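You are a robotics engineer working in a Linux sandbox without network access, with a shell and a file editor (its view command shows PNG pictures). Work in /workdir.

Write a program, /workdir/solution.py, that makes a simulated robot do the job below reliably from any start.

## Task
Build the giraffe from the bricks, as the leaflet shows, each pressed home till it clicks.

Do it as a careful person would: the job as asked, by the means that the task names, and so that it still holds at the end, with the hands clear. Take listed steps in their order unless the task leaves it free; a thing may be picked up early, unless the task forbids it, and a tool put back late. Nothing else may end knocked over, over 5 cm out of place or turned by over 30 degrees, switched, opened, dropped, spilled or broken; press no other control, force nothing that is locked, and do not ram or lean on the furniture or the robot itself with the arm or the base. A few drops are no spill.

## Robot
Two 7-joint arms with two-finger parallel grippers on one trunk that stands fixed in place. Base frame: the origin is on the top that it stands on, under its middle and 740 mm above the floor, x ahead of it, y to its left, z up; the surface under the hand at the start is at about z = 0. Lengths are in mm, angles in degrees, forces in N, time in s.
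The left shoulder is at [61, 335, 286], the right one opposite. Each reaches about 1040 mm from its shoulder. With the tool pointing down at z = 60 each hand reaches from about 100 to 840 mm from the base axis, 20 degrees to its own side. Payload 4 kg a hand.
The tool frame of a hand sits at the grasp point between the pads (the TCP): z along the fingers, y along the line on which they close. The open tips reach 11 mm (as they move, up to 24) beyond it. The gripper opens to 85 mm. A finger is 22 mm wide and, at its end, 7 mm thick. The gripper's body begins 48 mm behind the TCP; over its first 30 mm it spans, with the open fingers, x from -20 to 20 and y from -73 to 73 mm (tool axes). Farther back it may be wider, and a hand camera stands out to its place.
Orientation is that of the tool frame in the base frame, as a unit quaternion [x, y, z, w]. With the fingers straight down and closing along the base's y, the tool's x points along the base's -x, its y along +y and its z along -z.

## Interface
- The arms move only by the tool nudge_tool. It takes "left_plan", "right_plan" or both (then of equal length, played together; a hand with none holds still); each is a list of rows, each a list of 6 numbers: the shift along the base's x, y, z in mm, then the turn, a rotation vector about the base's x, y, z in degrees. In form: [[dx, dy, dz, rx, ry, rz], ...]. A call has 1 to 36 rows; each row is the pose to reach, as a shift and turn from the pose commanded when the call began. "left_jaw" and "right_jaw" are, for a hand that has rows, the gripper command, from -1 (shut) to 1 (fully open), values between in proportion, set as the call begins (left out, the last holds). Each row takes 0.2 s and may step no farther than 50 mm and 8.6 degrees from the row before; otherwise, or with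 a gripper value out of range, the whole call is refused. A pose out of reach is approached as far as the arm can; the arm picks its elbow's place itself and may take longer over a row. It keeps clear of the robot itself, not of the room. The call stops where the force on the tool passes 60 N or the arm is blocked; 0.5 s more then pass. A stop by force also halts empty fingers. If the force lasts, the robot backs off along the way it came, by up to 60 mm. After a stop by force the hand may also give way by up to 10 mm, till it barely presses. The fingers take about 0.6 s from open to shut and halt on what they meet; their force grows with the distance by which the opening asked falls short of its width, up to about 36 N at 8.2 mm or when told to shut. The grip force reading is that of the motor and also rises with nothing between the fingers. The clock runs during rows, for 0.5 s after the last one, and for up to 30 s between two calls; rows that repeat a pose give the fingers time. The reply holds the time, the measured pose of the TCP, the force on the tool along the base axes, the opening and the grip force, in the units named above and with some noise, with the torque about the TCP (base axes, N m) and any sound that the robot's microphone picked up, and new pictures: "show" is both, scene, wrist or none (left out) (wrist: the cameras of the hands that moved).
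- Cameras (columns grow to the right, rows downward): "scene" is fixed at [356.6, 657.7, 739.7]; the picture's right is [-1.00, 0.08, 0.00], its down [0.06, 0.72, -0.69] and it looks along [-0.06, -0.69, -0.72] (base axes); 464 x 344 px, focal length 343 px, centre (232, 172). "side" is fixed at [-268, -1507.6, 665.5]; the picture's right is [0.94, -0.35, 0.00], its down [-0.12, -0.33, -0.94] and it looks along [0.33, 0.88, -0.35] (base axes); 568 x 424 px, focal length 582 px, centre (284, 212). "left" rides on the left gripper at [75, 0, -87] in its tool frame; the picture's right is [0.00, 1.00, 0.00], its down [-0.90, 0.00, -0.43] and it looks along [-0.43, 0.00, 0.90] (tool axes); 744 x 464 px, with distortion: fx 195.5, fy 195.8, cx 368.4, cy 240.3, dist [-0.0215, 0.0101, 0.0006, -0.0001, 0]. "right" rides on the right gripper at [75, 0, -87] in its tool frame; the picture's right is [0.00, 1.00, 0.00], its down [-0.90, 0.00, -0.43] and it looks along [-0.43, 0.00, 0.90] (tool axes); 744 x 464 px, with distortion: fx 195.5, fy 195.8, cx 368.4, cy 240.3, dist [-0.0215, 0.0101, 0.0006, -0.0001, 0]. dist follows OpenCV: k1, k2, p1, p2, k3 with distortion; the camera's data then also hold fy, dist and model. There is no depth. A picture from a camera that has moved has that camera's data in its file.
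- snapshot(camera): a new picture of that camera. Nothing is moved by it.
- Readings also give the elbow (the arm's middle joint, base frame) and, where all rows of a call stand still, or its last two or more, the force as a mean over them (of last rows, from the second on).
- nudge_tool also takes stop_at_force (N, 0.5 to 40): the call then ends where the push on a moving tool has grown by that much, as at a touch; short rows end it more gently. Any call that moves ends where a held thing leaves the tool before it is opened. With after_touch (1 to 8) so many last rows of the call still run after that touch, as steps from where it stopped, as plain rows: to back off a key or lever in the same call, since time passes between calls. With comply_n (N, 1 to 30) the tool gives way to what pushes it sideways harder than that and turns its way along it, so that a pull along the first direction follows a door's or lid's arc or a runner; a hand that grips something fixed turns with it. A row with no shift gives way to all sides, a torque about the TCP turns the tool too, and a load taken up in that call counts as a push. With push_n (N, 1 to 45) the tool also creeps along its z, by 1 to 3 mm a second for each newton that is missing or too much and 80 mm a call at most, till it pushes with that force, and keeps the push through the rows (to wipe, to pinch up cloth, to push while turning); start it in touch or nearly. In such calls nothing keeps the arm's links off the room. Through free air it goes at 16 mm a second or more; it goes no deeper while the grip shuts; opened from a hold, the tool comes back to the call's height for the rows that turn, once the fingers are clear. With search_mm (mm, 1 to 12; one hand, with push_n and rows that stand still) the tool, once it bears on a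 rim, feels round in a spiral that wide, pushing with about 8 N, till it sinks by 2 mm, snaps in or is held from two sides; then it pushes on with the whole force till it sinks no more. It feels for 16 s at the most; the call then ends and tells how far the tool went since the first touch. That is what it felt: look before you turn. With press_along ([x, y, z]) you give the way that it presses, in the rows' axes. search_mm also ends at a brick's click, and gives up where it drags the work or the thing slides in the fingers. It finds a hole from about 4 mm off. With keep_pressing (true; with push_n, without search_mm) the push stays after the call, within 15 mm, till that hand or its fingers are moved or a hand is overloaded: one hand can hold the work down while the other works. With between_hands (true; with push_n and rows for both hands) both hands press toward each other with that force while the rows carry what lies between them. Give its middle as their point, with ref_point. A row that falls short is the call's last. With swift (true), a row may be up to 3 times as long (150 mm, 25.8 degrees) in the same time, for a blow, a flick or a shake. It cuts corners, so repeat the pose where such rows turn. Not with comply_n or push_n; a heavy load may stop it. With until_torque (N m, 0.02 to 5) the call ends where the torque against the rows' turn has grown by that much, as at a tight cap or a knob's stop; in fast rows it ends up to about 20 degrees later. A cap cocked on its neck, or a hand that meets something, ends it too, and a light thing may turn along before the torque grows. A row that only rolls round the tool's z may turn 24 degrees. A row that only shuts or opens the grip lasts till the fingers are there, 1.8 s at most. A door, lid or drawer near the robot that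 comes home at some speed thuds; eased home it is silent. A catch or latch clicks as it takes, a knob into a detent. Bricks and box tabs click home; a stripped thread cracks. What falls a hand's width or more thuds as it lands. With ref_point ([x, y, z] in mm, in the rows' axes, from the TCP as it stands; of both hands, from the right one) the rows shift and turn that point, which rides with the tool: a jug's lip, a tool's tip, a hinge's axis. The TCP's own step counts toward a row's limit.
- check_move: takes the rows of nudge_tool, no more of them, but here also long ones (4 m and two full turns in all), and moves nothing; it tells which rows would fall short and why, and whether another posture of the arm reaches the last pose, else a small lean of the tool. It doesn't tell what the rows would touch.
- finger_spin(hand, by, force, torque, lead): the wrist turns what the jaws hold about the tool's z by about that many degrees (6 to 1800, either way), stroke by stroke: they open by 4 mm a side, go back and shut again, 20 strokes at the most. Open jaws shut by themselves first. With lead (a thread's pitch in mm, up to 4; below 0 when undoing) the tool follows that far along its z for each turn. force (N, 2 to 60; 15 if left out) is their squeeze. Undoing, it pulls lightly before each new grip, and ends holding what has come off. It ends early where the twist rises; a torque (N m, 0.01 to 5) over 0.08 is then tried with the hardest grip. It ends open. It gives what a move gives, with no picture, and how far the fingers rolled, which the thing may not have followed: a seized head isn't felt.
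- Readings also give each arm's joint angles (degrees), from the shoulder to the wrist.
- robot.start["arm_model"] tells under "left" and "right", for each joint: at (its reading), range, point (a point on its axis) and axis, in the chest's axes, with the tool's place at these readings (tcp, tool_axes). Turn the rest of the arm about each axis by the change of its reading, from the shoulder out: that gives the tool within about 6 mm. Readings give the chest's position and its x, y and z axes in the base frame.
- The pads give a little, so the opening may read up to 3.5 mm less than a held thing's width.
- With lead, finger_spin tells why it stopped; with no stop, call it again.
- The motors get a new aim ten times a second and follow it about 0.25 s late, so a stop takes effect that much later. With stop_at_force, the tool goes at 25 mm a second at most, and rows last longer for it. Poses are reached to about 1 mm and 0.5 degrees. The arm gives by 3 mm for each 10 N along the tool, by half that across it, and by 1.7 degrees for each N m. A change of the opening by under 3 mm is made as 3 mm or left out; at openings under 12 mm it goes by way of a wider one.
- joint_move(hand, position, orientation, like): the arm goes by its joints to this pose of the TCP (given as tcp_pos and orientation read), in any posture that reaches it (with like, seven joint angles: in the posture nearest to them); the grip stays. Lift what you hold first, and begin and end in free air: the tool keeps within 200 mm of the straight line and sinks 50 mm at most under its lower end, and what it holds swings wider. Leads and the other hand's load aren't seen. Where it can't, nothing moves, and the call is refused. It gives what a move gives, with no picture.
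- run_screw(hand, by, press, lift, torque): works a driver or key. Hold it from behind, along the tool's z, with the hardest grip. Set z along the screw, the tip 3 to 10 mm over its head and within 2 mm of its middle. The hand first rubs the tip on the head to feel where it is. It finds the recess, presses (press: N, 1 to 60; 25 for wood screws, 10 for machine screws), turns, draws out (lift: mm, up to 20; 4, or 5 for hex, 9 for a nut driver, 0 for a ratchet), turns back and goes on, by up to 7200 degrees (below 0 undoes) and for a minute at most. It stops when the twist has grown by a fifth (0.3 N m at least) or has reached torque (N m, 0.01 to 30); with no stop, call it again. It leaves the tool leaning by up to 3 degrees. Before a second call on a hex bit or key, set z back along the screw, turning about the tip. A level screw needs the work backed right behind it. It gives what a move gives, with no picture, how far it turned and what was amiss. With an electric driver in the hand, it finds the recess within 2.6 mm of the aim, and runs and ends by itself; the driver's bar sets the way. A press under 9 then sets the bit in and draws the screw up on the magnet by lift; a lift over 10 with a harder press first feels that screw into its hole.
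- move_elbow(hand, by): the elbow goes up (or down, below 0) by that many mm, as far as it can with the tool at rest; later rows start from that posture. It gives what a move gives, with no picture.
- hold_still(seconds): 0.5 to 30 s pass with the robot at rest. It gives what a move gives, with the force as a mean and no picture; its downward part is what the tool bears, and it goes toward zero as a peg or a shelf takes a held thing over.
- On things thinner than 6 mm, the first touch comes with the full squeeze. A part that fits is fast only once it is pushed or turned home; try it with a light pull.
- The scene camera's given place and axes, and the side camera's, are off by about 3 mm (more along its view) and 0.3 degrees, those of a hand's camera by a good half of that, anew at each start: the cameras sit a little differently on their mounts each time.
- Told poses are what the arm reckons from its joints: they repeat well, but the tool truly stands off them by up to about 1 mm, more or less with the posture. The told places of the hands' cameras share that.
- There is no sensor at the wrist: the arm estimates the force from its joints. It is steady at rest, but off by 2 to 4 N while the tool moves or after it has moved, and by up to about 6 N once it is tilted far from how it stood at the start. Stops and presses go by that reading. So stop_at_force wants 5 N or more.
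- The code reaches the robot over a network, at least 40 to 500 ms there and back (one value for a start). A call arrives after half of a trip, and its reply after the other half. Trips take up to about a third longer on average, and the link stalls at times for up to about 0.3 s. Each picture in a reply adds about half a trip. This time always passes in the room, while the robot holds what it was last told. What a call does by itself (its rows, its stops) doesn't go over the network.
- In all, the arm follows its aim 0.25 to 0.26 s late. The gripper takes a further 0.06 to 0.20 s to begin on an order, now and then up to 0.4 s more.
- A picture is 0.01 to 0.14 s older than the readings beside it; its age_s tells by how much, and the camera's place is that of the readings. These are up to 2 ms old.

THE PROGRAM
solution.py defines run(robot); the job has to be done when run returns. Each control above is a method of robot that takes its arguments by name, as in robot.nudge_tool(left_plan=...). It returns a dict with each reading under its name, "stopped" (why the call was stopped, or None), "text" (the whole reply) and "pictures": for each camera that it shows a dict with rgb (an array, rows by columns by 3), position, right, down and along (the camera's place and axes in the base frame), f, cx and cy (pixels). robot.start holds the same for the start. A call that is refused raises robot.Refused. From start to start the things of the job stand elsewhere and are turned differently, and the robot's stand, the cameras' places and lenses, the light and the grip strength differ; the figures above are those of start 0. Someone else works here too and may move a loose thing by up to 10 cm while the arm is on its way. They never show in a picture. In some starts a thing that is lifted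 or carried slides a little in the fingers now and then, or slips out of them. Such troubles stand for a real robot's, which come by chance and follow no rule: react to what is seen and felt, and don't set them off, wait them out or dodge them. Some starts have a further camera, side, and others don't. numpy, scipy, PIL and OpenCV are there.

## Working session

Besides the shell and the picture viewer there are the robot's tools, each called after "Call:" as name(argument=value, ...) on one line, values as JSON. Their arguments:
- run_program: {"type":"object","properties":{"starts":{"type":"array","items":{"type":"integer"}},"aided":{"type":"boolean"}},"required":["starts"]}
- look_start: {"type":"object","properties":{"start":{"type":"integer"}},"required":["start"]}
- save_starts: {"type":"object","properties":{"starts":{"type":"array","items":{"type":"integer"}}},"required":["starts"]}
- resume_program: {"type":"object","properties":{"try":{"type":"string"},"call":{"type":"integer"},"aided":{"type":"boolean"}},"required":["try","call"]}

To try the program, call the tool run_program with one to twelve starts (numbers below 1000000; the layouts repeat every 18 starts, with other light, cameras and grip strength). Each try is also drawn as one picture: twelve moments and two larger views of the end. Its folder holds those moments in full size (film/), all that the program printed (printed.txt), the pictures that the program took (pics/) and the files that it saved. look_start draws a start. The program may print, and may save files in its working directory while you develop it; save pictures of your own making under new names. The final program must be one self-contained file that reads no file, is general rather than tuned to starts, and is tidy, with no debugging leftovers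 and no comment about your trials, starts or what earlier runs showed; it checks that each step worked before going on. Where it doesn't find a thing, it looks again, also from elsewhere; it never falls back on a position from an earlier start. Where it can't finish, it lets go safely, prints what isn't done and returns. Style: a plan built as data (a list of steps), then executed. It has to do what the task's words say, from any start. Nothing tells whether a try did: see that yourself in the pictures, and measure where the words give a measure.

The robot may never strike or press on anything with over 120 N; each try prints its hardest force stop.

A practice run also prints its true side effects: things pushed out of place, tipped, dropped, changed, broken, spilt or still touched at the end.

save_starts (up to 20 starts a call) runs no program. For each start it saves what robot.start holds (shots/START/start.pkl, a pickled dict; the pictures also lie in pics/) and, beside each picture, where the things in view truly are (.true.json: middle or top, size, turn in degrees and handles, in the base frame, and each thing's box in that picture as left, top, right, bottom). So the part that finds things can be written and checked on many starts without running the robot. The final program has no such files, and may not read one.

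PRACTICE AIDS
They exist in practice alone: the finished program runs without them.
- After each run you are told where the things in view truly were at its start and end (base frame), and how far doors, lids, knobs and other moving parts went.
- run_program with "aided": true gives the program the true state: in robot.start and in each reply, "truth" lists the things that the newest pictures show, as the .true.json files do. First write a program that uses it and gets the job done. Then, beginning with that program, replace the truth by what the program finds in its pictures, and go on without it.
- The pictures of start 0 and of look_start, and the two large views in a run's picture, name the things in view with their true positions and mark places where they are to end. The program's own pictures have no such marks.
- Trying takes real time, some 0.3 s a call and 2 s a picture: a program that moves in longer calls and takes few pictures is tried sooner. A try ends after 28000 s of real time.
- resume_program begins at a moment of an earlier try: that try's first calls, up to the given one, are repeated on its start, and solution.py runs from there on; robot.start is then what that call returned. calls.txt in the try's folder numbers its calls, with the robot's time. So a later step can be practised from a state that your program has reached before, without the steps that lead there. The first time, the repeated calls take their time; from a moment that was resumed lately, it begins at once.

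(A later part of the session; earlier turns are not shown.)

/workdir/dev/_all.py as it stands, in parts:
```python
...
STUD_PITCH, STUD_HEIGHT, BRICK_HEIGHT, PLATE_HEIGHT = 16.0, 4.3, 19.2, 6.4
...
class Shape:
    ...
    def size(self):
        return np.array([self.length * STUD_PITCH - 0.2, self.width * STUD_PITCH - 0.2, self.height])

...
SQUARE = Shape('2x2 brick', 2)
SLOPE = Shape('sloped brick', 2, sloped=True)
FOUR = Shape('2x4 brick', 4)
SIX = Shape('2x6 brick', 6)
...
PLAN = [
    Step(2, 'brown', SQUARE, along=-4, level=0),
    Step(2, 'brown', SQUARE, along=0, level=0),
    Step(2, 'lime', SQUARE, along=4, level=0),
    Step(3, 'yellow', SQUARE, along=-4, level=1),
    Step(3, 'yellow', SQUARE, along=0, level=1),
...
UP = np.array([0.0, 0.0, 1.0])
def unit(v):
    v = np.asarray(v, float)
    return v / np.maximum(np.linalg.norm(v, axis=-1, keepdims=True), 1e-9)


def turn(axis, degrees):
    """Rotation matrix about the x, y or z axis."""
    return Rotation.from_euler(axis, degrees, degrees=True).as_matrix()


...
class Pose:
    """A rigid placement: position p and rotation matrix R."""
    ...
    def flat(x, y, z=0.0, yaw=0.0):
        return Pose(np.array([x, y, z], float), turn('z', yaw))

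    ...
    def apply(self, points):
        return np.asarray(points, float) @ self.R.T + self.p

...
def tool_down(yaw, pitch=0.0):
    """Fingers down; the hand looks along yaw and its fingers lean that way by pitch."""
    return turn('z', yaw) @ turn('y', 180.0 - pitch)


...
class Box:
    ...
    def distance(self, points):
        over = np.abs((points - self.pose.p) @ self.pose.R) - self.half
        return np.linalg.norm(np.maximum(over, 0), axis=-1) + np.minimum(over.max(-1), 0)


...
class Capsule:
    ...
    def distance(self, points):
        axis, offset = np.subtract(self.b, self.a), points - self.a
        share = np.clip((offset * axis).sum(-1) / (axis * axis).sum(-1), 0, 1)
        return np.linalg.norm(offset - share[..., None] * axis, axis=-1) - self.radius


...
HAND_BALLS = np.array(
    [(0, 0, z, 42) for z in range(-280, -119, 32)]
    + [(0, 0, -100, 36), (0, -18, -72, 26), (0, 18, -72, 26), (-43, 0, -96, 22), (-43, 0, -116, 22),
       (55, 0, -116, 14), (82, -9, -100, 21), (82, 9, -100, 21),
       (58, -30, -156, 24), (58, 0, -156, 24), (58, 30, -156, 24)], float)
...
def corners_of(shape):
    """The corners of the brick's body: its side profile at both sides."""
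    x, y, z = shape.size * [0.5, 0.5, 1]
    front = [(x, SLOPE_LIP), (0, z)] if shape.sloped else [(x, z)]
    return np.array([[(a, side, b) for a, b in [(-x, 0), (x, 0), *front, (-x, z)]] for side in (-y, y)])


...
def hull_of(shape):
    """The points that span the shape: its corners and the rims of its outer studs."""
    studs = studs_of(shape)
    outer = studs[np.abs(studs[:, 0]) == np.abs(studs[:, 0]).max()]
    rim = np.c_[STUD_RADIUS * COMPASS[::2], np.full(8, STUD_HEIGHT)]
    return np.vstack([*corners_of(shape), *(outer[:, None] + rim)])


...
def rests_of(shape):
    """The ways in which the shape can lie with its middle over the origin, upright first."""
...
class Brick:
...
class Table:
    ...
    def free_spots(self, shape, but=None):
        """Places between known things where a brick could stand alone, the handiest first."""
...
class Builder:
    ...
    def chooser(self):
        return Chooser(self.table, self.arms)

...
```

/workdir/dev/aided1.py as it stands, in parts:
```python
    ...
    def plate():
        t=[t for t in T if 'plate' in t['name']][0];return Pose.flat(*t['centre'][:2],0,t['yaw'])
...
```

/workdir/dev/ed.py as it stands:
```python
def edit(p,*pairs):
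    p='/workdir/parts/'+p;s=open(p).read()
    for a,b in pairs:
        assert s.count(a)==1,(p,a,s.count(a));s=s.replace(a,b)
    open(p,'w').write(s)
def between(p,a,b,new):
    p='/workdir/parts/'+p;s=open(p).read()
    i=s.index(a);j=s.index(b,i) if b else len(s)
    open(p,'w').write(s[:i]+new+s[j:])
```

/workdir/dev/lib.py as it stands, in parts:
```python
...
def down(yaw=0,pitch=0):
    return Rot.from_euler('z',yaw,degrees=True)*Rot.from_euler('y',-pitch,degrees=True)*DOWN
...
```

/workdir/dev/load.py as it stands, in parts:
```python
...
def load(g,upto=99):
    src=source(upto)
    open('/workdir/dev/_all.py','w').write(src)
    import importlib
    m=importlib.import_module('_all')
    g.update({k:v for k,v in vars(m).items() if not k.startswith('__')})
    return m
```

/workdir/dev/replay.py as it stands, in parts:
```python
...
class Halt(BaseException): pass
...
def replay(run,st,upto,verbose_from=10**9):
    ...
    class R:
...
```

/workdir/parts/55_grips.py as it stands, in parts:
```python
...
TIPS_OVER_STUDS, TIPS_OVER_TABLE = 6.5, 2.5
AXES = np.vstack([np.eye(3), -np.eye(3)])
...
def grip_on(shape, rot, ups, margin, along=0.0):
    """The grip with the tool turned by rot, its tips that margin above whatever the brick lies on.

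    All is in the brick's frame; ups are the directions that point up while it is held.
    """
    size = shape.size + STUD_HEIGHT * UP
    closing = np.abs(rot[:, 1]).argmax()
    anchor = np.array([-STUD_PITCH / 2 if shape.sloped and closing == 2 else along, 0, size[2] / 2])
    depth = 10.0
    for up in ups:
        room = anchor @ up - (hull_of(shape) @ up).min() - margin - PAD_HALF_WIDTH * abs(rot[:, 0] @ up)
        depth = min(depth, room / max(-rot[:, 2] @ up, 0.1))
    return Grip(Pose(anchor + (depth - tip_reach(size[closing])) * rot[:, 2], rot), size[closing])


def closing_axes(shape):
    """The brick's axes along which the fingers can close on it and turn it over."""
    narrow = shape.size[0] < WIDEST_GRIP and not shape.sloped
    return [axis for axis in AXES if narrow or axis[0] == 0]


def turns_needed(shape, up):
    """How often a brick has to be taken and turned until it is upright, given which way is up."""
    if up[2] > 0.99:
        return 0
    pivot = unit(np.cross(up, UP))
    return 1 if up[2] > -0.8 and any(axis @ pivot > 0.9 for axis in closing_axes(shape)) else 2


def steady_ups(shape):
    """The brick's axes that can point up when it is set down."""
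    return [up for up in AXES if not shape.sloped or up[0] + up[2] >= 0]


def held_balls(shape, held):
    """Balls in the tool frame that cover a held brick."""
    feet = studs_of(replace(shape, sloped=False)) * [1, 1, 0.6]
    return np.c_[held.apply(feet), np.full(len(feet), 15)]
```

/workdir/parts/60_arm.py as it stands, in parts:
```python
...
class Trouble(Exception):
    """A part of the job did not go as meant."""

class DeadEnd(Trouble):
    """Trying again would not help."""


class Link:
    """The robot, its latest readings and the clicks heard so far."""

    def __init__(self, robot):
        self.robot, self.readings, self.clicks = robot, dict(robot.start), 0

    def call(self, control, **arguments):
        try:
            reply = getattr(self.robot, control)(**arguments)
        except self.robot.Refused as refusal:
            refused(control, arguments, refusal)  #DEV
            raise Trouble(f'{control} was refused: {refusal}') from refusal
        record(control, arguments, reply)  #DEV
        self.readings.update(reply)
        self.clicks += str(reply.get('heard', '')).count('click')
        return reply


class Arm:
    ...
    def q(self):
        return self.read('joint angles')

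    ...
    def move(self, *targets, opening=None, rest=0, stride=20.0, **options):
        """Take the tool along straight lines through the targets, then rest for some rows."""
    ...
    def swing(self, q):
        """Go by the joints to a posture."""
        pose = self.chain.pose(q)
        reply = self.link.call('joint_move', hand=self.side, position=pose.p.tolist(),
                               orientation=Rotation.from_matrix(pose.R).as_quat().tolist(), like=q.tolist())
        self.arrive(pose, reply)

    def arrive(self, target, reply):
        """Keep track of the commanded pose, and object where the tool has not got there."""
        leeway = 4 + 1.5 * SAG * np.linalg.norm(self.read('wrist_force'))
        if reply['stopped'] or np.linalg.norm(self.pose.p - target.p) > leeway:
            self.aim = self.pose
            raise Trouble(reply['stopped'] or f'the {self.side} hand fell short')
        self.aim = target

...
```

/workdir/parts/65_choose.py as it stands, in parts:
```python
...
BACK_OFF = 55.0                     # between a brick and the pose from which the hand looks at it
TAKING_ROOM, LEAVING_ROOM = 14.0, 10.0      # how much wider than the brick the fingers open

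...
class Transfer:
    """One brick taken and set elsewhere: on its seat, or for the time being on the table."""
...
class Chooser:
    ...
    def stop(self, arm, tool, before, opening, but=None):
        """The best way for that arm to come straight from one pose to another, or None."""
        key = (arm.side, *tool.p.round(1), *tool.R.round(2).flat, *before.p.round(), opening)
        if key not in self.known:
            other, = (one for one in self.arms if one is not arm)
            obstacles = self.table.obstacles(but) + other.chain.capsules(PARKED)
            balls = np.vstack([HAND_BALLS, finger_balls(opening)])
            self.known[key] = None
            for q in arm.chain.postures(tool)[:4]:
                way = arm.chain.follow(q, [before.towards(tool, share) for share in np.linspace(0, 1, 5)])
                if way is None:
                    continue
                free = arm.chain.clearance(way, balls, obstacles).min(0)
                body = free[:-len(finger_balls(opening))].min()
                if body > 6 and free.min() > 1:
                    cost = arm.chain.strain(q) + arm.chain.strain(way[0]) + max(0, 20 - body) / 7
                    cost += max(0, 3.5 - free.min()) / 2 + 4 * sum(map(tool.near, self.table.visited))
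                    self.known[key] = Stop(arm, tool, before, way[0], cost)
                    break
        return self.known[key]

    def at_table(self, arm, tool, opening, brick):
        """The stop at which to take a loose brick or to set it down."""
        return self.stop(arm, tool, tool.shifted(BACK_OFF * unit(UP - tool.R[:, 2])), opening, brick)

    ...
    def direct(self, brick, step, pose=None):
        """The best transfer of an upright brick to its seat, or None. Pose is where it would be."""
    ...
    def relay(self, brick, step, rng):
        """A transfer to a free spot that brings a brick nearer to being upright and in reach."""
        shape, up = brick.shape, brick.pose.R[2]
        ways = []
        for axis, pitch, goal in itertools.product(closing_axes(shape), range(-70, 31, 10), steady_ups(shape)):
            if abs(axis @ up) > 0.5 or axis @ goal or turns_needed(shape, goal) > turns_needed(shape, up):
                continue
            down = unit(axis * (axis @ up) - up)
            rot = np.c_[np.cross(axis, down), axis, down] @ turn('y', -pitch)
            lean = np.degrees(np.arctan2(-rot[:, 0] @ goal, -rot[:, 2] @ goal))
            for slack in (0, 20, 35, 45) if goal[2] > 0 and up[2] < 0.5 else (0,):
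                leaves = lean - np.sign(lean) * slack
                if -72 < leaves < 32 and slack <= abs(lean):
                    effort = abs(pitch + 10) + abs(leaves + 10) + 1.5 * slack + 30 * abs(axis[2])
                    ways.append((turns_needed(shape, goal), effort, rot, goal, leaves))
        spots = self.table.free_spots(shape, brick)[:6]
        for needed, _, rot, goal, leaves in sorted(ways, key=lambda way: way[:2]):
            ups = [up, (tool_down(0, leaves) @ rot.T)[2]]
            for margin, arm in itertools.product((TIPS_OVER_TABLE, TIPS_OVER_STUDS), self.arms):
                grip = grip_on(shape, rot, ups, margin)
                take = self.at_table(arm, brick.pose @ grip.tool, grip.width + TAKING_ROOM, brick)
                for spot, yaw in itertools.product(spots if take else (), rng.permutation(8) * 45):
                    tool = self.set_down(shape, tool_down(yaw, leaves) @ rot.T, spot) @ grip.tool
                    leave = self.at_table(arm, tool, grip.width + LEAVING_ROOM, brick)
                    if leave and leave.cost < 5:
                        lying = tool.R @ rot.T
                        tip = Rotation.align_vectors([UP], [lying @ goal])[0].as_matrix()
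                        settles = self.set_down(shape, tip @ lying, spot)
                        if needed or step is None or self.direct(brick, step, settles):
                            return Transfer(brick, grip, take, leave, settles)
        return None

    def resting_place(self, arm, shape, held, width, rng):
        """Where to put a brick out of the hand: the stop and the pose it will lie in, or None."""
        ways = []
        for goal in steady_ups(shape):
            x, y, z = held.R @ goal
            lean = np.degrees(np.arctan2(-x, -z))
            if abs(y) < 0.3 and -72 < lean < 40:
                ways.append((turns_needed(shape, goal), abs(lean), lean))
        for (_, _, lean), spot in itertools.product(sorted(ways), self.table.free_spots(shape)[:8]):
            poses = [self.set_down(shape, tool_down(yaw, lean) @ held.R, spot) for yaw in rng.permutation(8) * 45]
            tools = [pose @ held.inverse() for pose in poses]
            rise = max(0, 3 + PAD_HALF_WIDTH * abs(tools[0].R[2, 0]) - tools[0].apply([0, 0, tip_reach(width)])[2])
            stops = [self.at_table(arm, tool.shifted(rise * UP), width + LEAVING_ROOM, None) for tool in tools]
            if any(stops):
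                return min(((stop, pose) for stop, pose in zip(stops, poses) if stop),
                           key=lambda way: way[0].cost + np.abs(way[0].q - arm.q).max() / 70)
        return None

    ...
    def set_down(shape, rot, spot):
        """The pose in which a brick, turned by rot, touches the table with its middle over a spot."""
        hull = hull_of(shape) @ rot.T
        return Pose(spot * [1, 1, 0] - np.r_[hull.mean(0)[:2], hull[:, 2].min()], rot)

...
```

```bash
cd /workdir; cat parts/30_view.py parts/45_find.py; cat dev/replay.py dev/load.py dev/ed.py
```

```text
# ---------------------------------------------------------------------------------------------
# Pictures
# ---------------------------------------------------------------------------------------------

def ramp(x, low, high):
    return np.clip((x - low) / (high - low), 0, 1)


def sample(image, pixels):
    """Bilinear values of an image at pixel places of any shape; zero outside."""
    flat = np.asarray(pixels, np.float32).reshape(-1, 2)
    count = len(flat)
    grid = np.resize(flat, (count // 512 + 1, 512, 2))
    values = cv2.remap(image, grid, None, cv2.INTER_LINEAR, borderMode=cv2.BORDER_CONSTANT)
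    return values.reshape(-1, *image.shape[2:])[:count].reshape(pixels.shape[:-1] + image.shape[2:])


class View:
    """One picture with its camera."""

    def __init__(self, picture):
        self.rgb = np.asarray(picture['rgb'], np.float32)
        axes = np.array([picture['right'], picture['down'], picture['along']]).T
        self.pose = Pose(np.array(picture['position'], float),
                         Rotation.from_matrix(axes).as_matrix())
        self.focal = np.array([picture['f'], picture.get('fy', picture['f'])])
        self.centre = np.array([picture['cx'], picture['cy']]) - 0.5
        self.dist = np.array(picture.get('dist', np.zeros(5)), float)
        self.size = np.array(self.rgb.shape[1::-1])

    def project(self, points):
        local = (points - self.pose.p) @ self.pose.R
        depth = np.maximum(local[..., 2], 1e-3)
        x, y = np.clip(local[..., 0] / depth, -4, 4), np.clip(local[..., 1] / depth, -4, 4)
        k1, k2, p1, p2, k3 = self.dist
        r2 = x * x + y * y
        radial = 1 + r2 * (k1 + r2 * (k2 + r2 * k3))
        bent = np.stack([x * radial + 2 * p1 * x * y + p2 * (r2 + 2 * x * x),
                         y * radial + 2 * p2 * x * y + p1 * (r2 + 2 * y * y)], -1)
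        return bent * self.focal + self.centre

    def meet(self, pixels, height):
        """Where the rays of these pixels meet the level plane at that height."""
        bent = (np.asarray(pixels, float).reshape(-1, 1, 2) - self.centre) / self.focal
        straight = cv2.undistortPoints(bent, np.eye(3), self.dist)[:, 0]
        rays = np.c_[straight, np.ones(len(straight))] @ self.pose.R.T
        return self.pose.p + rays * (height - self.pose.p[2]) / np.minimum(rays[:, 2:], -1e-3)

    @cached_property
    def colours(self):
        """For each colour, how well each pixel fits it (0 to 1), judged against the table's wood."""
        smooth = cv2.GaussianBlur(self.rgb, (0, 0), 0.8)
        red, green, blue = cv2.split(np.log(smooth + 6))
        warm, deep = red - green, green - blue
        wood = (warm > 0.08) & (warm < 0.5) & (deep > 0.15) & (deep < 0.9) & (red > 4.2) & (red < 5.54)
        wood = wood if wood.any() else ~wood
        warm, deep, light = (plane - np.median(plane[wood]) for plane in (warm, deep, red))
        rust = cv2.GaussianBlur(warm - 0.42 * deep, (0, 0), 0.8)
        vivid = ramp(deep + light.clip(None, 0), 0.25, 0.6) * ramp(light, -1.1, -0.8)
        reddish = ramp(warm + smooth[..., 1] / 420, 0.49, 0.59)     # bright light pales the hue
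        gleaming = ramp(light, 0.0, 0.2)
        lime = ramp(-warm, 0.14, 0.25) * ramp(warm, -0.8, -0.6) * ramp(deep + 0.4 * warm, 0.1, 0.35)
        chestnut = ramp(rust - 0.03 * ramp(light, -0.4, -0.1), 0.05, 0.13) * ramp(deep, -0.4, -0.25)
        olive = ramp(-rust, 0.1, 0.18) * ramp(warm, -0.3, -0.15) * ramp(-light, 0.45, 0.65)     # lit by the plate
        return {
            'yellow': vivid * (1 - reddish) * ramp(warm, -0.22, -0.12),
            'orange': np.maximum(vivid * reddish, gleaming * ramp(rust, 0.08, 0.16)),
            'brown': (1 - vivid) * (1 - gleaming) * np.maximum(chestnut, olive * ramp(deep, 0.05, 0.2))
            * ramp(-deep, -1.1, -0.8),
            'lime': lime,
            'green': ramp(-warm, 0.35, 0.55) * (1 - lime),
            'paper': ramp(-deep, 0.15, 0.27) * ramp(light, -0.5, -0.2) * ramp(warm, -0.5, -0.35),
            'wood': ramp(-np.abs(rust), -0.12, -0.06) * ramp(-np.abs(deep), -0.25, -0.15)
            * ramp(light, -1.2, -0.9)}

    @cached_property
    def slopes(self):
        """The colour picture's derivatives along its columns and rows: 2 x 3 planes."""
        smooth = cv2.GaussianBlur(self.rgb, (0, 0), 0.6)
        return [cv2.Scharr(smooth, cv2.CV_32F, *order, scale=1 / 32) for order in ((1, 0), (0, 1))]

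    @cached_property
    def grain(self):
        """The direction of edges as (cos, sin) of the doubled angle, long where they are clear."""
        dx, dy = self.slopes
        xx, yy, xy = (dx * dx).sum(2), (dy * dy).sum(2), (dx * dy).sum(2)
        floor = (2.0 + 0.02 * cv2.GaussianBlur(self.rgb.max(2), (0, 0), 2)) ** 2
        scale = floor + cv2.GaussianBlur(xx + yy, (0, 0), 1.2) / 2 + (xx + yy) / 2
        return cv2.GaussianBlur(np.dstack([(xx - yy) / scale, 2 * xy / scale]), (0, 0), 0.6)


def search(score, best, stages):
    """Climb to the best parameters on ever finer grids; a stage is (steps, steps to each side)."""
    for steps, counts in stages:
        grid = np.array(list(itertools.product(*(range(-n, n + 1) for n in counts))))
        tried = best + grid * steps
        scores = score(tried)
        best = tried[scores.argmax()]
    return best, float(scores.max())


def spread_flat(points, params):
    """The points, turned about z and shifted along the table by each row (x, y, yaw)."""
    rots = Rotation.from_euler('z', params[:, 2], degrees=True).as_matrix()
    return points @ rots.transpose(0, 2, 1) + (params * [1, 1, 0])[:, None]


# ---------------------------------------------------------------------------------------------
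# Finding the plate and the loose bricks
# ---------------------------------------------------------------------------------------------

COMPASS = np.array([turn('z', 22.5 * i)[0, :2] for i in range(16)])
BRICK_COLOURS = ('yellow', 'orange', 'brown', 'lime')
GOOD_FIT, CLEAR_FIT = 0.33, 0.5     # agreement of a model's edges with a picture
CLOSE_LOOK = 300.0


@lru_cache
def hull_of(shape):
    """The points that span the shape: its corners and the rims of its outer studs."""
    studs = studs_of(shape)
    outer = studs[np.abs(studs[:, 0]) == np.abs(studs[:, 0]).max()]
    rim = np.c_[STUD_RADIUS * COMPASS[::2], np.full(8, STUD_HEIGHT)]
    return np.vstack([*corners_of(shape), *(outer[:, None] + rim)])


@lru_cache
def rests_of(shape):
    """The ways in which the shape can lie with its middle over the origin, upright first."""
    tips = [('y', 0), ('y', -90), ('y', 180)]
    tips += [('x', 90)] * (shape is not SQUARE) + [('x', -90), ('y', 138)] * shape.sloped
    rests = []
    for rot in itertools.starmap(turn, tips):
        hull = hull_of(shape) @ rot.T
        low, high = hull.min(0), hull.max(0)
        rests.append(Pose(-(low + high * [1, 1, 0]) * [0.5, 0.5, 1], rot))
    return rests


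@dataclass(eq=False)
class Brick:
    colour: str
    shape: Shape
    pose: Pose
    score: float = 0.0          # how well its edges fitted the picture
    seen_from: float = 0.0      # the camera's distance then
    worth: float = 0.0          # how much of that picture it explained

    @property
    def hull(self):
        return self.pose.apply(hull_of(self.shape))

    @property
    def box(self):
        size = self.shape.size + STUD_HEIGHT * UP
        return Box(self.pose @ Pose.flat(0, 0, size[2] / 2), size / 2)

    @property
    def middle(self):
        return self.box.pose.p

    @property
    def upright(self):
        return self.pose.R[2, 2] > 0.995

    @property
    def model(self):
        return model_of(self.shape).at(self.pose)

    @property
    def rank(self):
        """Of two accounts of one place, the one of the higher rank is believed."""
        return self.score > GOOD_FIT, self.seen_from < CLOSE_LOOK, self.worth

    def overlaps(self, other):
        return min(self.box.distance(other.middle), other.box.distance(self.middle)) < 5

    def is_for(self, step):
        return (self.colour, self.shape) == (step.colour, step.shape)

    def may_be_for(self, step):
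        """Shapes are easily mistaken in a brick that has tipped over."""
        return self.is_for(step) or (self.colour == step.colour and not self.upright)


Guess = namedtuple('Guess', 'score shape pose')


def silhouette(view, points):
    """The mask of the pixels that a convex thing covers."""
    mask = np.zeros(view.rgb.shape[:2], np.uint8)
    outline = cv2.convexHull(np.int32(view.project(points).clip(-2000, 2000) * 16))
    return cv2.fillConvexPoly(mask, outline, 1, shift=4) > 0


def blobs(mask):
    """The pixels of each patch in a mask."""
    mask = np.uint8(mask)
    mask = cv2.morphologyEx(mask, cv2.MORPH_CLOSE, np.ones((3, 3), np.uint8))
    mask = cv2.morphologyEx(mask, cv2.MORPH_OPEN, np.ones((3, 3), np.uint8))
    count, labels, stats, _ = cv2.connectedComponentsWithStats(mask)
    return [np.argwhere(labels == i)[:, ::-1] for i in range(1, count) if stats[i, cv2.CC_STAT_AREA] > 25]


def stencil(pixels, normals, size):
    """The grain that these edges would leave in a picture of that size."""
    doubled = np.c_[normals[:, 0] ** 2 - normals[:, 1] ** 2, 2 * normals[:, 0] * normals[:, 1]]
    spots = np.int32(np.round(pixels)).clip(0, size - 1)
    grain, weight = np.zeros((size[1], size[0], 2), np.float32), np.zeros(size[::-1], np.float32)
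    np.add.at(grain, (spots[:, 1], spots[:, 0]), doubled)
    np.add.at(weight, (spots[:, 1], spots[:, 0]), 1)
    grain = cv2.GaussianBlur(grain, (0, 0), 0.9) / (cv2.GaussianBlur(weight, (0, 0), 0.9)[..., None] + 0.25)
    return grain / (np.linalg.norm(grain) + 1e-6)


def match(view, shape, pose, blob):
    """Shift a shape level to where, on or around a patch, it best explains the picture's edges."""
    model = model_of(shape)
    seen = model.only(~hidden(model.points, pose.inverse().apply(view.pose.p), model.solids[:1]))
    pixels, normals = edge_pixels(view, seen, pose)
    corner = np.floor(pixels.min(0)) - 2
    size = np.int32(pixels.max(0) - corner + 4).clip(None, 300)
    margin = int(size.min() / 6) + 2
    low = np.minimum(blob.min(0), blob.max(0) - size) - margin
    high = np.maximum(blob.max(0), blob.min(0) + size) + margin
    window = np.float32(np.dstack(np.meshgrid(*map(np.arange, low, high))))
    planes = cv2.remap(view.grain, window, None, cv2.INTER_NEAREST), stencil(pixels - corner, normals, size)
    scores = cv2.matchTemplate(*(plane.reshape(len(plane), -1) for plane in planes), cv2.TM_CCORR)
    _, best, _, spot = cv2.minMaxLoc(scores[:, ::2].copy())
    middle = pose.apply(seen.points.mean(0))
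    moved = view.meet(view.project(middle) + low + spot - corner, middle[2])[0]
    return Guess(best, shape, pose.shifted(moved - middle))


def evidence(view, model, pose, others):
    """How much of the picture's edges a model explains; edges that coincide count once."""
    pixels, normals = edge_pixels(view, visible(view, model, pose, others), pose)
    apart = ((pixels[:, None] - pixels) ** 2).sum(2)
    weights = 1 / (np.exp(-apart / 4) * (normals @ normals.T) ** 2).sum(1)
    return float(weights @ agreement(view, pixels, normals) / np.sqrt(weights.sum() + 1))


def colour_of(view, mask):
    """The bricks' colour that prevails in a part of the picture, if any does. Deep shade looks brown."""
    share, name = max((view.colours[name][mask].mean(), name) for name in BRICK_COLOURS if name != 'brown')
    return name if share > 0.2 else 'brown' if view.colours['brown'][mask].mean() > 0.25 else None


def levelled(shape, pose):
    """A fitted pose without a tilt that is too small to be true."""
    up = max((rest.R[2] for rest in rests_of(shape)), key=lambda one: one @ pose.R[2])
    if up @ pose.R[2] < np.cos(np.radians(4.5)):
        return pose
    return pose.turned(Rotation.align_vectors([UP], [pose.R @ up])[0].as_matrix(), shape.height / 2 * UP)


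def settled(shape, pose, way, supports):
    """The pose shifted along a downward way to where it rests on something; None if that is far."""
    shifts = np.outer(np.arange(-14, 14, 0.25), way / way[2])
    points = pose.apply(model_of(shape).points) + shifts[:, None]
    free = points[..., 2].min(1) > -0.15
    for box in supports:
        if box.distance(pose.p) < 100:
            free &= Box(box.pose, box.half - [2.5, 2.5, 0]).distance(points).min(1) > -0.15
    return pose.shifted(shifts[free.argmax()]) if free.any() and not free[0] else None


def flat_guesses(view, blob, shapes, floor):
    """The likeliest ways for one of the shapes to lie flat at a patch; from afar, upright only."""
    place = view.meet(blob.mean(0), floor + 12)[0]
    close = np.linalg.norm(place - view.pose.p) < CLOSE_LOOK
    guesses = []
    for shape in shapes:
        for rest in rests_of(shape)[:None if close else 1]:
            period = 360 // len(shape.same_turns) if rest.R[2, 2] ** 2 > 0.99 else 360
            turns = [match(view, shape, Pose.flat(*place[:2], floor, yaw) @ rest, blob)
                     for yaw in range(0, period, 10 if shape.length == 2 else 6)]
            guesses += [guess for i, guess in enumerate(turns)
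                        if guess.score >= max(turns[i - 1].score, turns[(i + 1) % len(turns)].score)]
    return guesses


def leaning_guess(view, blob, guess):
    """A guess tipped and turned, with its lowest point kept at its height, till it matches best."""
    hull = hull_of(guess.shape)
    floor = guess.pose.apply(hull)[:, 2].min()
    axes = np.vstack([np.c_[COMPASS[::2], np.zeros(8)], UP / 2, -UP / 2])
    guess = guess._replace(score=0)
    for angle in (17, 11, 8, 6):
        poses = [guess.pose.turned(tip, hull.mean(0))
                 for tip in Rotation.from_rotvec(angle * axes, degrees=True).as_matrix()]
        poses = [pose.shifted((floor - pose.apply(hull)[:, 2].min()) * UP) for pose in poses]
        guess, = best_of([guess, *(match(view, guess.shape, pose, blob) for pose in poses)], 1)
    return guess


def longer_guesses(view, brick, shapes, others):
    """The long bricks of which a fitted one may be a part, or from which it may be off by whole studs."""
    spins = (0, 90) if brick.shape.length == 2 else (0,)
    for shape, spin, studs in itertools.product(shapes, spins, range(-2, 3)):
        if shape.length > 2:
            pose = brick.pose @ Pose.flat(0, 0, 0, spin) @ Pose.flat(studs * STUD_PITCH, 0)
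            yield Guess(evidence(view, model_of(shape), pose, others), shape, pose)


def best_of(guesses, count):
    return sorted(guesses, key=lambda guess: -guess.score)[:count]


def fit_brick(view, blob, colour, guess, lean, supports, others):
    """The brick that a guess leads to, free to lean by so much; None where it can't be that."""
    shape, model = guess.shape, model_of(guess.shape)
    pose, _ = refine(view, model, guess.pose, (3, 3, 2, lean, lean, 6), others)
    pose = settled(shape, pose, pose.apply(shape.height / 2 * UP) - view.pose.p, supports)
    if pose is None:
        return None
    pose, score = refine(view, model, pose, (2, 2, 1.5, lean, lean, 4), others)
    strength = evidence(view, model, pose, others)
    pose = settled(shape, levelled(shape, pose), -UP, supports)
    if pose is None:
        return None
    brick = Brick(colour, shape, pose, score, float(np.linalg.norm(pose.p - view.pose.p)))
    mask = silhouette(view, brick.hull)
    covered = mask[blob[:, 1], blob[:, 0]].mean()
    if covered < 0.25 or colour_of(view, mask) not in ((colour, None) if score > CLEAR_FIT else (colour,)):
        return None
    ground = (view.colours['wood'] + view.colours['green'])[mask].mean()
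    brick.worth = strength * (1 + covered) * (2 - ground)
    return brick


def identify(view, blob, colour, shapes, supports, neighbours, others):
    """The brick that best explains a patch of colour, or None.

    It may lie on the table or on the supports, and lean on these or on its neighbours.
    """
    floors = {0.0} if not hidden(view.meet(blob.mean(0), 12), view.pose.p, others)[0] else set()
    for box in supports:
        top = box.pose.p[2] + box.half[2]
        if box.distance(view.meet(blob.mean(0), top + 12))[0] < 17:
            floors.add(round(top, 1))
    guesses = [guess for floor in floors for guess in flat_guesses(view, blob, shapes, floor)]

    def touches(shape, pose, reach):
        points = pose.apply(model_of(shape).points)
        return any(body.distance(points).min() < reach for body in supports + neighbours)

    def fits(candidates, lean):
        return filter(None, (fit_brick(view, blob, colour, guess, lean, supports, others) for guess in candidates))

    found = list(fits(best_of(guesses, 6 + 3 * len(floors)), 0.6))
    leaning = [leaning_guess(view, blob, guess) for guess in best_of(guesses, 7)
               if np.linalg.norm(guess.pose.p - view.pose.p) < CLOSE_LOOK and touches(*guess[1:], 8)]
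    found += [replace(brick, worth=brick.worth / 1.06) for brick in fits(leaning, 6)
              if touches(brick.shape, brick.pose, 4)]
    if found:
        best = max(found, key=lambda brick: brick.worth)
        found += fits(best_of(longer_guesses(view, best, shapes, others), 3), 0.6)
    return max(found, key=lambda brick: brick.worth, default=None)


"""b=replay(run,start,upto): runs the current parts on the logged replies; gives the Builder at that call"""
from load import *; M=load(globals())
import pickle,glob,cv2,numpy as np,traceback
np.set_printoptions(suppress=True,precision=1,linewidth=200)
class Halt(BaseException): pass
def unpack(r):
    r=dict(r);r['pictures']={k:{**p,'rgb':cv2.imdecode(p['rgb'],1)} for k,p in r.get('pictures',{}).items()};return r
def replay(run,st,upto,verbose_from=10**9):
    LOG=pickle.load(open(f'/workdir/runs/{int(run):03d}_start{st}/out.pkl','rb'))
    class R:
        start=unpack(LOG[0][3]);i=0
        class Refused(Exception): pass
        def __getattr__(s,name):
            def f(**a):
                R.asked=(name,a)
                if R.i+1>=len(LOG) or LOG[R.i+1][0]>upto: raise Halt
                R.i+=1;n,c,a0,r=LOG[R.i]
                if c!=name or ('position' in a and np.abs(np.subtract(a['position'],a0['position'])).max()>3): print('diverged at',n,c,name);raise Halt
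                if 'refused' in r: raise R.Refused(r['refused'])
                return unpack(r)
            return f
    M.refused=M.record=lambda *a:0;M.TEST_OFFSET=lambda:np.zeros(3)
    M.note=lambda *a:print(LOG[R.i][0],*a) if LOG[R.i][0]>=verbose_from else 0
    b=M.Builder(R())
    try: b.survey();b.carry_out(M.PLAN)
    except Halt as e: b.tb=e.__traceback__
    b.asked=R.asked
    return b
def frames(b):
    out={};t=b.tb
    while t: out[t.tb_frame.f_code.co_name]=t.tb_frame.f_locals;t=t.tb_next
    return out
import glob,sys
def source(upto=99,extra=''):
    return ''.join(open(f).read() for f in sorted(glob.glob('/workdir/parts/*.py')) if int(f.split('/')[-1][:2])<=upto)+extra
def load(g,upto=99):
    src=source(upto)
    open('/workdir/dev/_all.py','w').write(src)
    import importlib
    m=importlib.import_module('_all')
    g.update({k:v for k,v in vars(m).items() if not k.startswith('__')})
    return m
def edit(p,*pairs):
    p='/workdir/parts/'+p;s=open(p).read()
    for a,b in pairs:
        assert s.count(a)==1,(p,a,s.count(a));s=s.replace(a,b)
    open(p,'w').write(s)
def between(p,a,b,new):
    p='/workdir/parts/'+p;s=open(p).read()
    i=s.index(a);j=s.index(b,i) if b else len(s)
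    open(p,'w').write(s[:i]+new+s[j:])
```

```bash
cd /workdir; ls runs | tail; grep -vE "\] (  press|  touch|  wiggled|plate|see|load|home|seat|placed|check) " runs/014_start23/printed.txt | grep -v click | cut -c1-330 | tail -32; cat dev/x_ref.py
```

```text
013_start28
013_start29
013_start30
013_start31
013_start32
013_start33
014_start22
014_start23
015_start23
016_start23
[4 15] transfer leaflet step 2, brown 2x2 brick left [438.02 125.04   0.04] tool z [ 0.  0. -1.] to None [ 0.  0. -1.]
[25 58] transfer leaflet step 2, brown 2x2 brick left [345.5  128.75  -0.11] tool z [ 0.  0. -1.] to None [ 0.  0. -1.]
[46 95] transfer leaflet step 2, lime 2x2 brick left [316.34 -13.7    0.07] tool z [ 0.  0. -1.] to None [ 0.  0. -1.]
[66 129] transfer leaflet step 3, yellow 2x2 brick left [ 377.78 -158.65   -0.13] tool z [ 0.  0. -1.] to None [ 0.  0. -1.]
[87 165] transfer leaflet step 3, yellow 2x2 brick left [348.94  46.75  -0.04] tool z [ 0.  0. -1.] to None [ 0.  0. -1.]
[107 198] transfer leaflet step 3, lime sloped brick right [ 331.7  -488.45    0.01] tool z [ 0.  0. -1.] to None [-0.  0. -1.]
[130 242] transfer leaflet step 4, yellow 2x6 brick left [425.58  22.11  -0.08] tool z [-0.  0. -1.] to None [-0.  0. -1.]
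[142 266] !! joint_move stopped (left hand): the held thing left the tool; the commanded pose is now the measured one None
leaflet step 4, yellow 2x6 brick: stopped (left hand): the held thing left the tool; the commanded pose is now the measured one
leaflet step 4, yellow 2x6 brick: the left hand fell short
[144 269] look_at [ 211.21 -178.48   58.4 ] 210 left
[148 277] look_at [420. 100.  12.] 250 left
[150 281] transfer leaflet step 4, yellow 2x6 brick left [397.75 -26.52  -0.04] tool z [-0.  0. -1.] to None [-0.  0. -1.]
[193 362] transfer leaflet step 5, orange 2x2 brick left [ 245.12 -338.95   -0.05] tool z [-0.  0. -1.] to None [-0.  0. -1.]
[215 397] transfer leaflet step 5, yellow sloped brick left [374.68 -90.49  -0.01] tool z [ 0. -0. -1.] to None [-0.  0. -1.]
[237 444] transfer leaflet step 5, yellow 2x2 brick left [196.12 106.33   0.07] tool z [ 0.  0. -1.] to None [-0.  0. -1.]
[257 480] transfer leaflet step 6, orange 2x2 brick left [ 326.19 -389.62   -0.04] tool z [ 0.05 -0.13 -0.99] to None [ 0.01 -0.14 -0.99]
[277 515] transfer leaflet step 7, yellow 2x2 brick left [ 124.41 -259.46   -0.12] tool z [ 0.25 -0.43 -0.87] to [ 260. -380.    0.] [-0.   -0.5  -0.87]
leaflet step 7, yellow 2x2 brick: joint_move was refused: it found no way there; nothing moved
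leaflet step 7, yellow 2x2 brick: joint_move was refused: it found no way there; nothing moved
leaflet step 7, yellow 2x2 brick: joint_move was refused: it found no way there; nothing moved
leaflet step 7, yellow 2x2 brick: joint_move was refused: it found no way there; nothing moved
leaflet step 7, yellow 2x2 brick: joint_move was refused: it found no way there; nothing moved
leaflet step 7, yellow 2x2 brick: joint_move was refused: it found no way there; nothing moved
leaflet step 7, yellow 2x2 brick: joint_move was refused: it found no way there; nothing moved
leaflet step 7, yellow 2x2 brick: joint_move was refused: it found no way there; nothing moved
Not done: leaflet step 7, yellow 2x2 brick
Not done: leaflet step 8, orange 2x2 brick
Not done: leaflet step 9, yellow 2x4 brick
Not done: leaflet step 10, brown sloped brick
[295 558] cpu 76.30
                                                                                                                                                                                                                                                                                                                                          

def _run(robot):
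    r0=pickle.load(open('/workdir/runs/014_start23/out.pkl','rb'))[0][3]
    for k,v in r0.items():
        if k!='pictures': robot.start.setdefault(k,v)
    b=Builder(robot);b.link.call('hold_still',seconds=0.5);arm=b.arms[0];q0=arm.q
    goal=np.array([ 70.27,  50.87,   1.9,  79.07, -29.07,  24.37,  44.47])
    for share in (1,1,0.98,0.9,0.5):
        for g in (goal,goal+[0,0,0,0,0,0,0.5],goal+[0.3,0,0,0,0,0,0]):
            try: arm.swing(q0+share*(g-q0));note('ok',share,arm.q,b.link.readings['text'][:300]);arm.swing(goal);note('ok2');return
            except Trouble as e: note(share,e)
```

```bash
cd /workdir; grep -vE "\] (  press|  touch|  wiggled|plate|load|home|seat|placed|check) " runs/014_start22/printed.txt | grep -v click | cut -c1-220 | tail -42
```

```text
[315 650] see yellow 2x4 brick [ 427.93 -127.55    0.05] 93.14 [-0. -0.  1.] 0.81 inf
[334 686] transfer leaflet step 7, yellow 2x2 brick right [ 89.61 240.21  -0.02] tool z [-0.13  0.05 -0.99] to None [-0.14 -0.   -0.99]
[338 696] see yellow 2x2 brick [ 93.25 241.28  -0.08] 67.92 [0. 0. 1.] 0.70 182.24
[356 727] transfer leaflet step 8, orange 2x2 brick left [274.91 541.55  -0.1 ] tool z [-0.  0. -1.] to None [-0.  0. -1.]
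[362 741] see orange 2x2 brick [273.96 545.44   0.07] 67.78 [0. 0. 1.] 0.67 188.97
[379 772] transfer leaflet step 9, yellow 2x4 brick left [ 427.93 -127.55    0.05] tool z [-0.  0. -1.] to None [-0.  0. -1.]
[382 777] see yellow 2x4 brick [ 424.36 -126.91   -0.09] 93.24 [ 0. -0.  1.] 0.66 195.60
[399 807] transfer leaflet step 10, brown sloped brick left [572.08 350.02  -0.09] tool z [ 0. -0. -1.] to None [ 0. -0. -1.]
[403 821] see brown sloped brick [572.39 348.66  -0.12] 149.12 [-0. -0.  1.] 0.68 188.29
[408 829] !! joint_move stopped (left hand): the held thing left the tool; the commanded pose is now the measured one None
leaflet step 10, brown sloped brick: stopped (left hand): the held thing left the tool; the commanded pose is now the measured one
leaflet step 10, brown sloped brick: the left hand fell short
[410 832] look_at [284.74 103.13 173.6 ] 210 left
[415 845] look_at [540. 460.  12.] 250 left
[417 850] see brown sloped brick [557.28 496.56  15.1 ] 132.94 [-0.67 -0.   -0.74] 0.73 247.09
[417 850] look_at [562.64 490.8    6.37] 200 left
[419 853] see brown sloped brick [557.   496.17  15.2 ] 133.48 [-0.67  0.   -0.74] 0.70 194.02
leaflet step 10, brown sloped brick: no arm can get at the brick
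[419 853] look_at [282.27 101.69 173.6 ] 210 left
[424 862] look_at [562.41 490.46   6.47] 200 left
[427 870] see brown sloped brick [556.59 497.63  15.24] 133.22 [-0.67  0.   -0.74] 0.72 196.25
leaflet step 10, brown sloped brick: no arm can get at the brick
[427 870] look_at [282.55 102.85 173.6 ] 210 left
[432 882] look_at [561.97 491.9    6.51] 200 left
[435 890] see brown sloped brick [557.02 496.46  15.23] 133.04 [-0.67  0.   -0.74] 0.67 194.30
leaflet step 10, brown sloped brick: no arm can get at the brick
[435 890] look_at [285.18 101.88 173.6 ] 210 left
[439 899] look_at [562.38 490.71   6.5 ] 200 left
[442 907] see brown sloped brick [556.7  496.98  15.13] 133.47 [-0.67 -0.   -0.74] 0.70 194.06
leaflet step 10, brown sloped brick: no arm can get at the brick
[442 907] look_at [285.07 102.02 173.6 ] 210 left
[447 917] look_at [562.11 491.27   6.39] 200 left
[449 924] see brown sloped brick [558.12 495.38  15.07] 132.99 [-0.67  0.   -0.74] 0.77 194.92
[449 924] see brown sloped brick [558.1  495.39  15.15] 133.02 [-0.67  0.   -0.74] 0.77 194.84
leaflet step 10, brown sloped brick: no arm can get at the brick
[449 924] look_at [282.46 102.08 173.6 ] 210 left
[455 943] look_at [563.46 489.64   6.42] 200 left
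[457 953] see brown sloped brick [557.91 498.91  15.12] 132.06 [-0.67  0.   -0.74] 0.66 196.98
leaflet step 10, brown sloped brick: no arm can get at the brick
Not done: leaflet step 10, brown sloped brick
[459 960] cpu 128.43
                                                                                                                                                                                                                            
```

```bash
cd /workdir; rm -rf parts_v3; cp -r parts parts_v3; cd dev; cat > /tmp/e1.py <<'EOF'
import sys; sys.path.insert(0,'/workdir/dev')
from ed import *
edit('60_arm.py',
('''class DeadEnd(Trouble):''','''class Refusal(Trouble):
    """The robot would not do as told, and has not moved."""


class DeadEnd(Trouble):'''),
('''    """The robot, its latest readings and the clicks heard so far."""

    def __init__(self, robot):
        self.robot, self.readings, self.clicks = robot, dict(robot.start), 0
''','''    """The robot, its latest readings and the sounds heard so far."""

    def __init__(self, robot):
        self.robot, self.readings, self.sounds = robot, dict(robot.start), ''

    @property
    def clicks(self):
        return self.sounds.count('click')

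    @property
    def joins(self):
        """The clicks, less the pops of bricks that have come apart again."""
        return self.clicks - self.sounds.count('pop')
'''),
("raise Trouble(f'{control} was refused","raise Refusal(f'{control} was refused"),
("self.clicks += str(reply.get('heard', '')).count('click')","self.sounds += str(reply.get('heard', ''))"),
('''        """Go by the joints to a posture."""
        pose = self.chain.pose(q)
        reply = self.link.call('joint_move', hand=self.side, position=pose.p.tolist(),
                               orientation=Rotation.from_matrix(pose.R).as_quat().tolist(), like=q.tolist())
        self.arrive(pose, reply)
''','''        """Go by the joints to a posture; where that is refused, by halves, and a short way straight."""
        pose = self.chain.pose(q)
        try:
            reply = self.link.call('joint_move', hand=self.side, position=pose.p.tolist(), like=q.tolist(),
                                   orientation=Rotation.from_matrix(pose.R).as_quat().tolist())
        except Refusal:
            if np.abs(q - self.q).max() < 12:
                self.move(pose)
            else:
                self.swing((self.q + q) / 2)
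                self.swing(q)
            return
        if reply['stopped']:
            self.link.call('hold_still', seconds=0.5)
        self.arrive(pose, reply)
'''))
edit('55_grips.py',
('''    anchor = np.array([-STUD_PITCH / 2 if shape.sloped and closing == 2 else along, 0, size[2] / 2])
''','''    anchor = np.array([along, 0, shape.height / 2])
    if closing == 2:
        anchor = np.array([-STUD_PITCH / 2 * shape.sloped, 0, size[2] / 2])
'''),
('''    """The brick's axes that can point up when it is set down."""
    return [up for up in AXES if not shape.sloped or up[0] + up[2] >= 0]
''','''    """The brick's directions that can point up when it is set down."""
    return [rest.R[2].round(6) for rest in rests_of(shape)] if shape.sloped else list(AXES)


def sinks_to(shape, goal, axis, tilt):
    """Whether a brick that is let go so far off its rest, about that axis, safely sinks onto it."""
    angles = np.linspace(0, tilt + 8 * np.sign(tilt), 12)
    ups = Rotation.from_rotvec(np.outer(angles, axis), degrees=True).apply(goal)
    heights = ups @ corners_of(shape).mean((0, 1)) - (hull_of(shape) @ ups.T).min(0)
    return bool((np.diff(heights) >= 0).all())
'''))
EOF
python /tmp/e1.py; OMP_NUM_THREADS=1 python -c "
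from load import *; M=load(globals())
for s in (SQUARE,SLOPE,FOUR,SIX):
    print(s.name,corners_of(s).mean((0,1)),[r.R[2].round(2) for r in rests_of(s)])
"; grep -h "'heard'\|!!" ../runs/01[2-4]*/printed.txt | sed 's/^[^!]*!!//' | sort | uniq -c | sort -rn | head
```

```text
2x2 brick [ 0.0000000e+00 -4.4408921e-16  9.6000000e+00] [array([0., 0., 1.]), array([1., 0., 0.]), array([-0.,  0., -1.])]
sloped brick [ 0.00000000e+00 -3.55271368e-16  8.88000000e+00] [array([0., 0., 1.]), array([1., 0., 0.]), array([-0.,  0., -1.]), array([0., 1., 0.]), array([-0., -1.,  0.]), array([-0.67,  0.  , -0.74])]
2x4 brick [ 0.0000000e+00 -4.4408921e-16  9.6000000e+00] [array([0., 0., 1.]), array([1., 0., 0.]), array([-0.,  0., -1.]), array([0., 1., 0.])]
2x6 brick [ 0.0000000e+00 -4.4408921e-16  9.6000000e+00] [array([0., 0., 1.]), array([1., 0., 0.]), array([-0.,  0., -1.]), array([0., 1., 0.])]
     24  nudge_tool None click
     18  nudge_tool None thud
      4  joint_move stopped (left hand): the held thing left the tool; the commanded pose is now the measured one None
      2  joint_move stopped (right hand): the held thing left the tool; the commanded pose is now the measured one None
      1  nudge_tool None pop
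      1  nudge_tool None click, click
```

```bash
cd /workdir/dev; cat > /tmp/e2.py <<'EOF'
import sys; sys.path.insert(0,'/workdir/dev')
from ed import *
between('55_grips.py','def steady_ups','def held_balls','''def steady_ups(shape):
    """The brick's directions that can point up when it is set down."""
    if shape.sloped:
        return [rest.R[2].round(6) for rest in rests_of(shape) if rest.R[2, 2] > -0.99]
    return list(AXES)


def sinks_to(shape, goal, up):
    """Whether a brick that is let go with one direction up is sure to sink until the goal is up."""
    angles = np.linspace(0, np.arccos(np.clip(goal @ up, -1, 1)) + np.radians(8), 12)
    ups = np.outer(np.cos(angles), goal) + np.outer(np.sin(angles), unit(up - goal * (goal @ up)))
    heights = ups @ corners_of(shape).mean((0, 1)) - (hull_of(shape) @ ups.T).min(0)
    return bool((np.diff(heights) > 0).all())


def ways_to_turn(shape, up):
    """Ways to take a lying brick and set it down no farther from upright, the best first.

    Each is the tool's turn in the brick's frame, its pitch at the end, and what is up in the end.
    """
    ways = []
    for axis, pitch, goal in itertools.product(closing_axes(shape), range(-70, 41, 10), steady_ups(shape)):
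        if abs(axis @ up) > 0.5 or axis @ goal or turns_needed(shape, goal) > turns_needed(shape, up):
            continue
        down = unit(axis * (axis @ up) - up)
        rot = np.c_[np.cross(axis, down), axis, down] @ turn('y', -pitch)
        full = np.degrees(np.arctan2(-rot[:, 0] @ goal, -rot[:, 2] @ goal))
        for slack in (0, 15, 30, 42, 50) if goal @ up < 0.5 else (0,):
            ending = full - np.sign(full - pitch) * slack
            if -72 < ending < 42 and (not slack or sinks_to(shape, goal, (tool_down(0, ending) @ rot.T)[2])):
                effort = abs(pitch + 10) + abs(ending + 10) + 1.5 * slack + 30 * abs(axis[2])
                ways.append((turns_needed(shape, goal), effort, rot, ending, goal))
    return [way[2:] for way in sorted(ways, key=lambda way: way[:2])]


''')
between('65_choose.py',"        ways = []\n        for axis, pitch","    def resting_place",'''        spots = self.table.free_spots(shape, brick)[:6]
        for rot, ending, goal in ways_to_turn(shape, up):
            ups = [up, (tool_down(0, ending) @ rot.T)[2]]
            for margin, arm in itertools.product((TIPS_OVER_TABLE, TIPS_OVER_STUDS), self.arms):
                grip = grip_on(shape, rot, ups, margin)
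                take = self.at_table(arm, brick.pose @ grip.tool, grip.width + TAKING_ROOM, brick)
                for spot, yaw in itertools.product(spots if take else (), rng.permutation(8) * 45):
                    lying = tool_down(yaw, ending) @ rot.T
                    tool = self.set_down(shape, lying, spot) @ grip.tool
                    leave = self.at_table(arm, tool, grip.width + LEAVING_ROOM, brick)
                    if leave and leave.cost < 5:
                        tip = Rotation.align_vectors([UP], [lying @ goal])[0].as_matrix()
                        settles = self.set_down(shape, tip @ lying, spot)
                        if goal[2] < 1 or step is None or self.direct(brick, step, settles):
                            return Transfer(brick, grip, take, leave, settles)
        return None

''')
edit('65_choose.py',
('''        key = (arm.side,''','''        if (tool.apply(HAND_BALLS[:, :3])[:, 2] - HAND_BALLS[:, 3]).min() < BODY_ROOM:
            return None
        key = (arm.side,'''),
("if body > 6 and","if body > BODY_ROOM and"),
("TAKING_ROOM, LEAVING_ROOM = 14.0, 10.0 ","BODY_ROOM = 6.0                     # the least gap between anything and the arm behind the fingers\nTAKING_ROOM, LEAVING_ROOM = 14.0, 10.0 "))
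EOF
python /tmp/e2.py
cat > relaytest.py <<'EOF'
from replay import *
import sys,time
b=replay(14,22,int(sys.argv[1]) if len(sys.argv)>1 else 5)
T=b.table;rng=np.random.default_rng(int(sys.argv[2]) if len(sys.argv)>2 else 0)
print(len(T.bricks),T.plate.p,T.plate.yaw)
base=list(T.bricks)
for step in (M.PLAN[0],M.PLAN[5],M.PLAN[13],M.PLAN[6]):
  for rest in M.rests_of(step.shape):
    out=[];t0=time.time()
    for k in range(5):
        while 1:
            src=base[rng.integers(len(base))].pose.p
            p=T.plate.p+rng.uniform(0,1.1)*(src-T.plate.p)+np.r_[rng.normal(size=2)*40,0]
            if min(o.distance(p+[0,0,10]) for o in T.fixed+[x.box for x in base+T.supports])>step.shape.size[0]/2+2: break
        br=M.Brick(step.colour,step.shape,M.Pose.flat(*p[:2],0,rng.uniform(0,360))@rest,0.7,100)
        T.bricks=base+[br];s=''
        for n in range(6):
            c=b.chooser()
            if c.direct(br,step): s+='D';break
            tr=c.relay(br,step,rng)
            if not tr: s+='X'+str(br.pose.p[:2].round());break
            pit=lambda R:np.degrees(np.arctan2(-R[2,0],-R[2,2]))
            s+=f'{pit(tr.take.tool.R):.0f}>{pit(tr.leave.tool.R):.0f},'
            br=M.replace(br,pose=tr.settles);T.bricks=base+[br]
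        out.append(s)
    print(step.shape.name,rest.R[2].round(1),out,f'{time.time()-t0:.0f}s',flush=True)
EOF
OMP_NUM_THREADS=1 timeout 560 python relaytest.py 5 0
```

```text
16 [277.3  99.6   0. ] 90.15045050636787
2x2 brick [0. 0. 1.] ['D', 'D', 'D', 'D', 'D'] 2s
2x2 brick [1. 0. 0.] ['X[406. 323.]', '30>-60,D', '40>-50,D', '-10>-10,30>-60,D', '-10>-58,D'] 9s
2x2 brick [-0.  0. -1.] ['-50>40,-50>40,D', '-50>40,-40>35,D', '-50>40,20>-55,D', '30>-60,20>-55,D', '-50>40,-50>40,D'] 3s
sloped brick [0. 0. 1.] ['-60>-60,D', 'X[303. -25.]', 'D', 'D', 'D'] 4s
sloped brick [1. 0. 0.] ['40>-50,D', '40>-50,D', '40>-50,D', '40>-50,D', '40>-50,D'] 1s
sloped brick [-0.  0. -1.] ['-10>-52,40>-56,D', '-50>-8,-60>36,D', '-50>-8,30>-66,D', '-10>-52,-10>-10,-10>-10,30>-66,D', '-50>-8,30>-66,D'] 4s
sloped brick [0. 1. 0.] ['30>-60,20>-55,D', '30>-60,20>-55,D', '30>-60,30>-60,D', '30>-60,20>-55,D', '30>-60,20>-55,D'] 4s
sloped brick [-0. -1.  0.] ['10>-65,40>-50,D', '30>-60,30>-60,D', '-50>40,30>-60,D', '30>-60,30>-60,D', '30>-60,30>-60,D'] 2s
sloped brick [-0.7  0.  -0.7] ['-10>-10,-10>-10,30>-66,D', '-10>-10,-10>-10,30>-66,D', 'X[137.  78.]', '30>-66,D', '30>-66,D'] 5s
2x4 brick [0. 0. 1.] ['D', 'D', 'D', 'D', 'D'] 1s
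2x4 brick [1. 0. 0.] ['-70>20,D', '40>-50,D', '40>-50,D', '40>-50,D', '40>-50,D'] 1s
2x4 brick [-0.  0. -1.] ['30>-60,30>-60,D', '-50>40,20>-55,D', '-50>40,20>-55,D', '-50>40,20>-55,D', '-50>40,-50>40,D'] 3s
2x4 brick [0. 1. 0.] ['-50>40,D', '-0>-60,D', '30>-60,D', '-20>-60,D', '-50>40,D'] 3s
2x6 brick [0. 0. 1.] ['D', 'D', 'D', 'D', 'D'] 0s
2x6 brick [1. 0. 0.] ['40>-50,D', '40>-50,D', '30>-60,D', '-70>20,D', '40>-50,D'] 1s
2x6 brick [-0.  0. -1.] ['-60>30,-70>20,D', '-60>30,-10>-70,D', '-50>40,-70>20,D', '-50>40,-70>20,D', '-60>30,-70>20,D'] 2s
2x6 brick [0. 1. 0.] ['-50>40,-70>20,D', '-50>40,-50>40,D', '-50>40,-10>-70,D', '-50>40,-10>-70,D', '-50>40,-10>-70,D'] 2s
```

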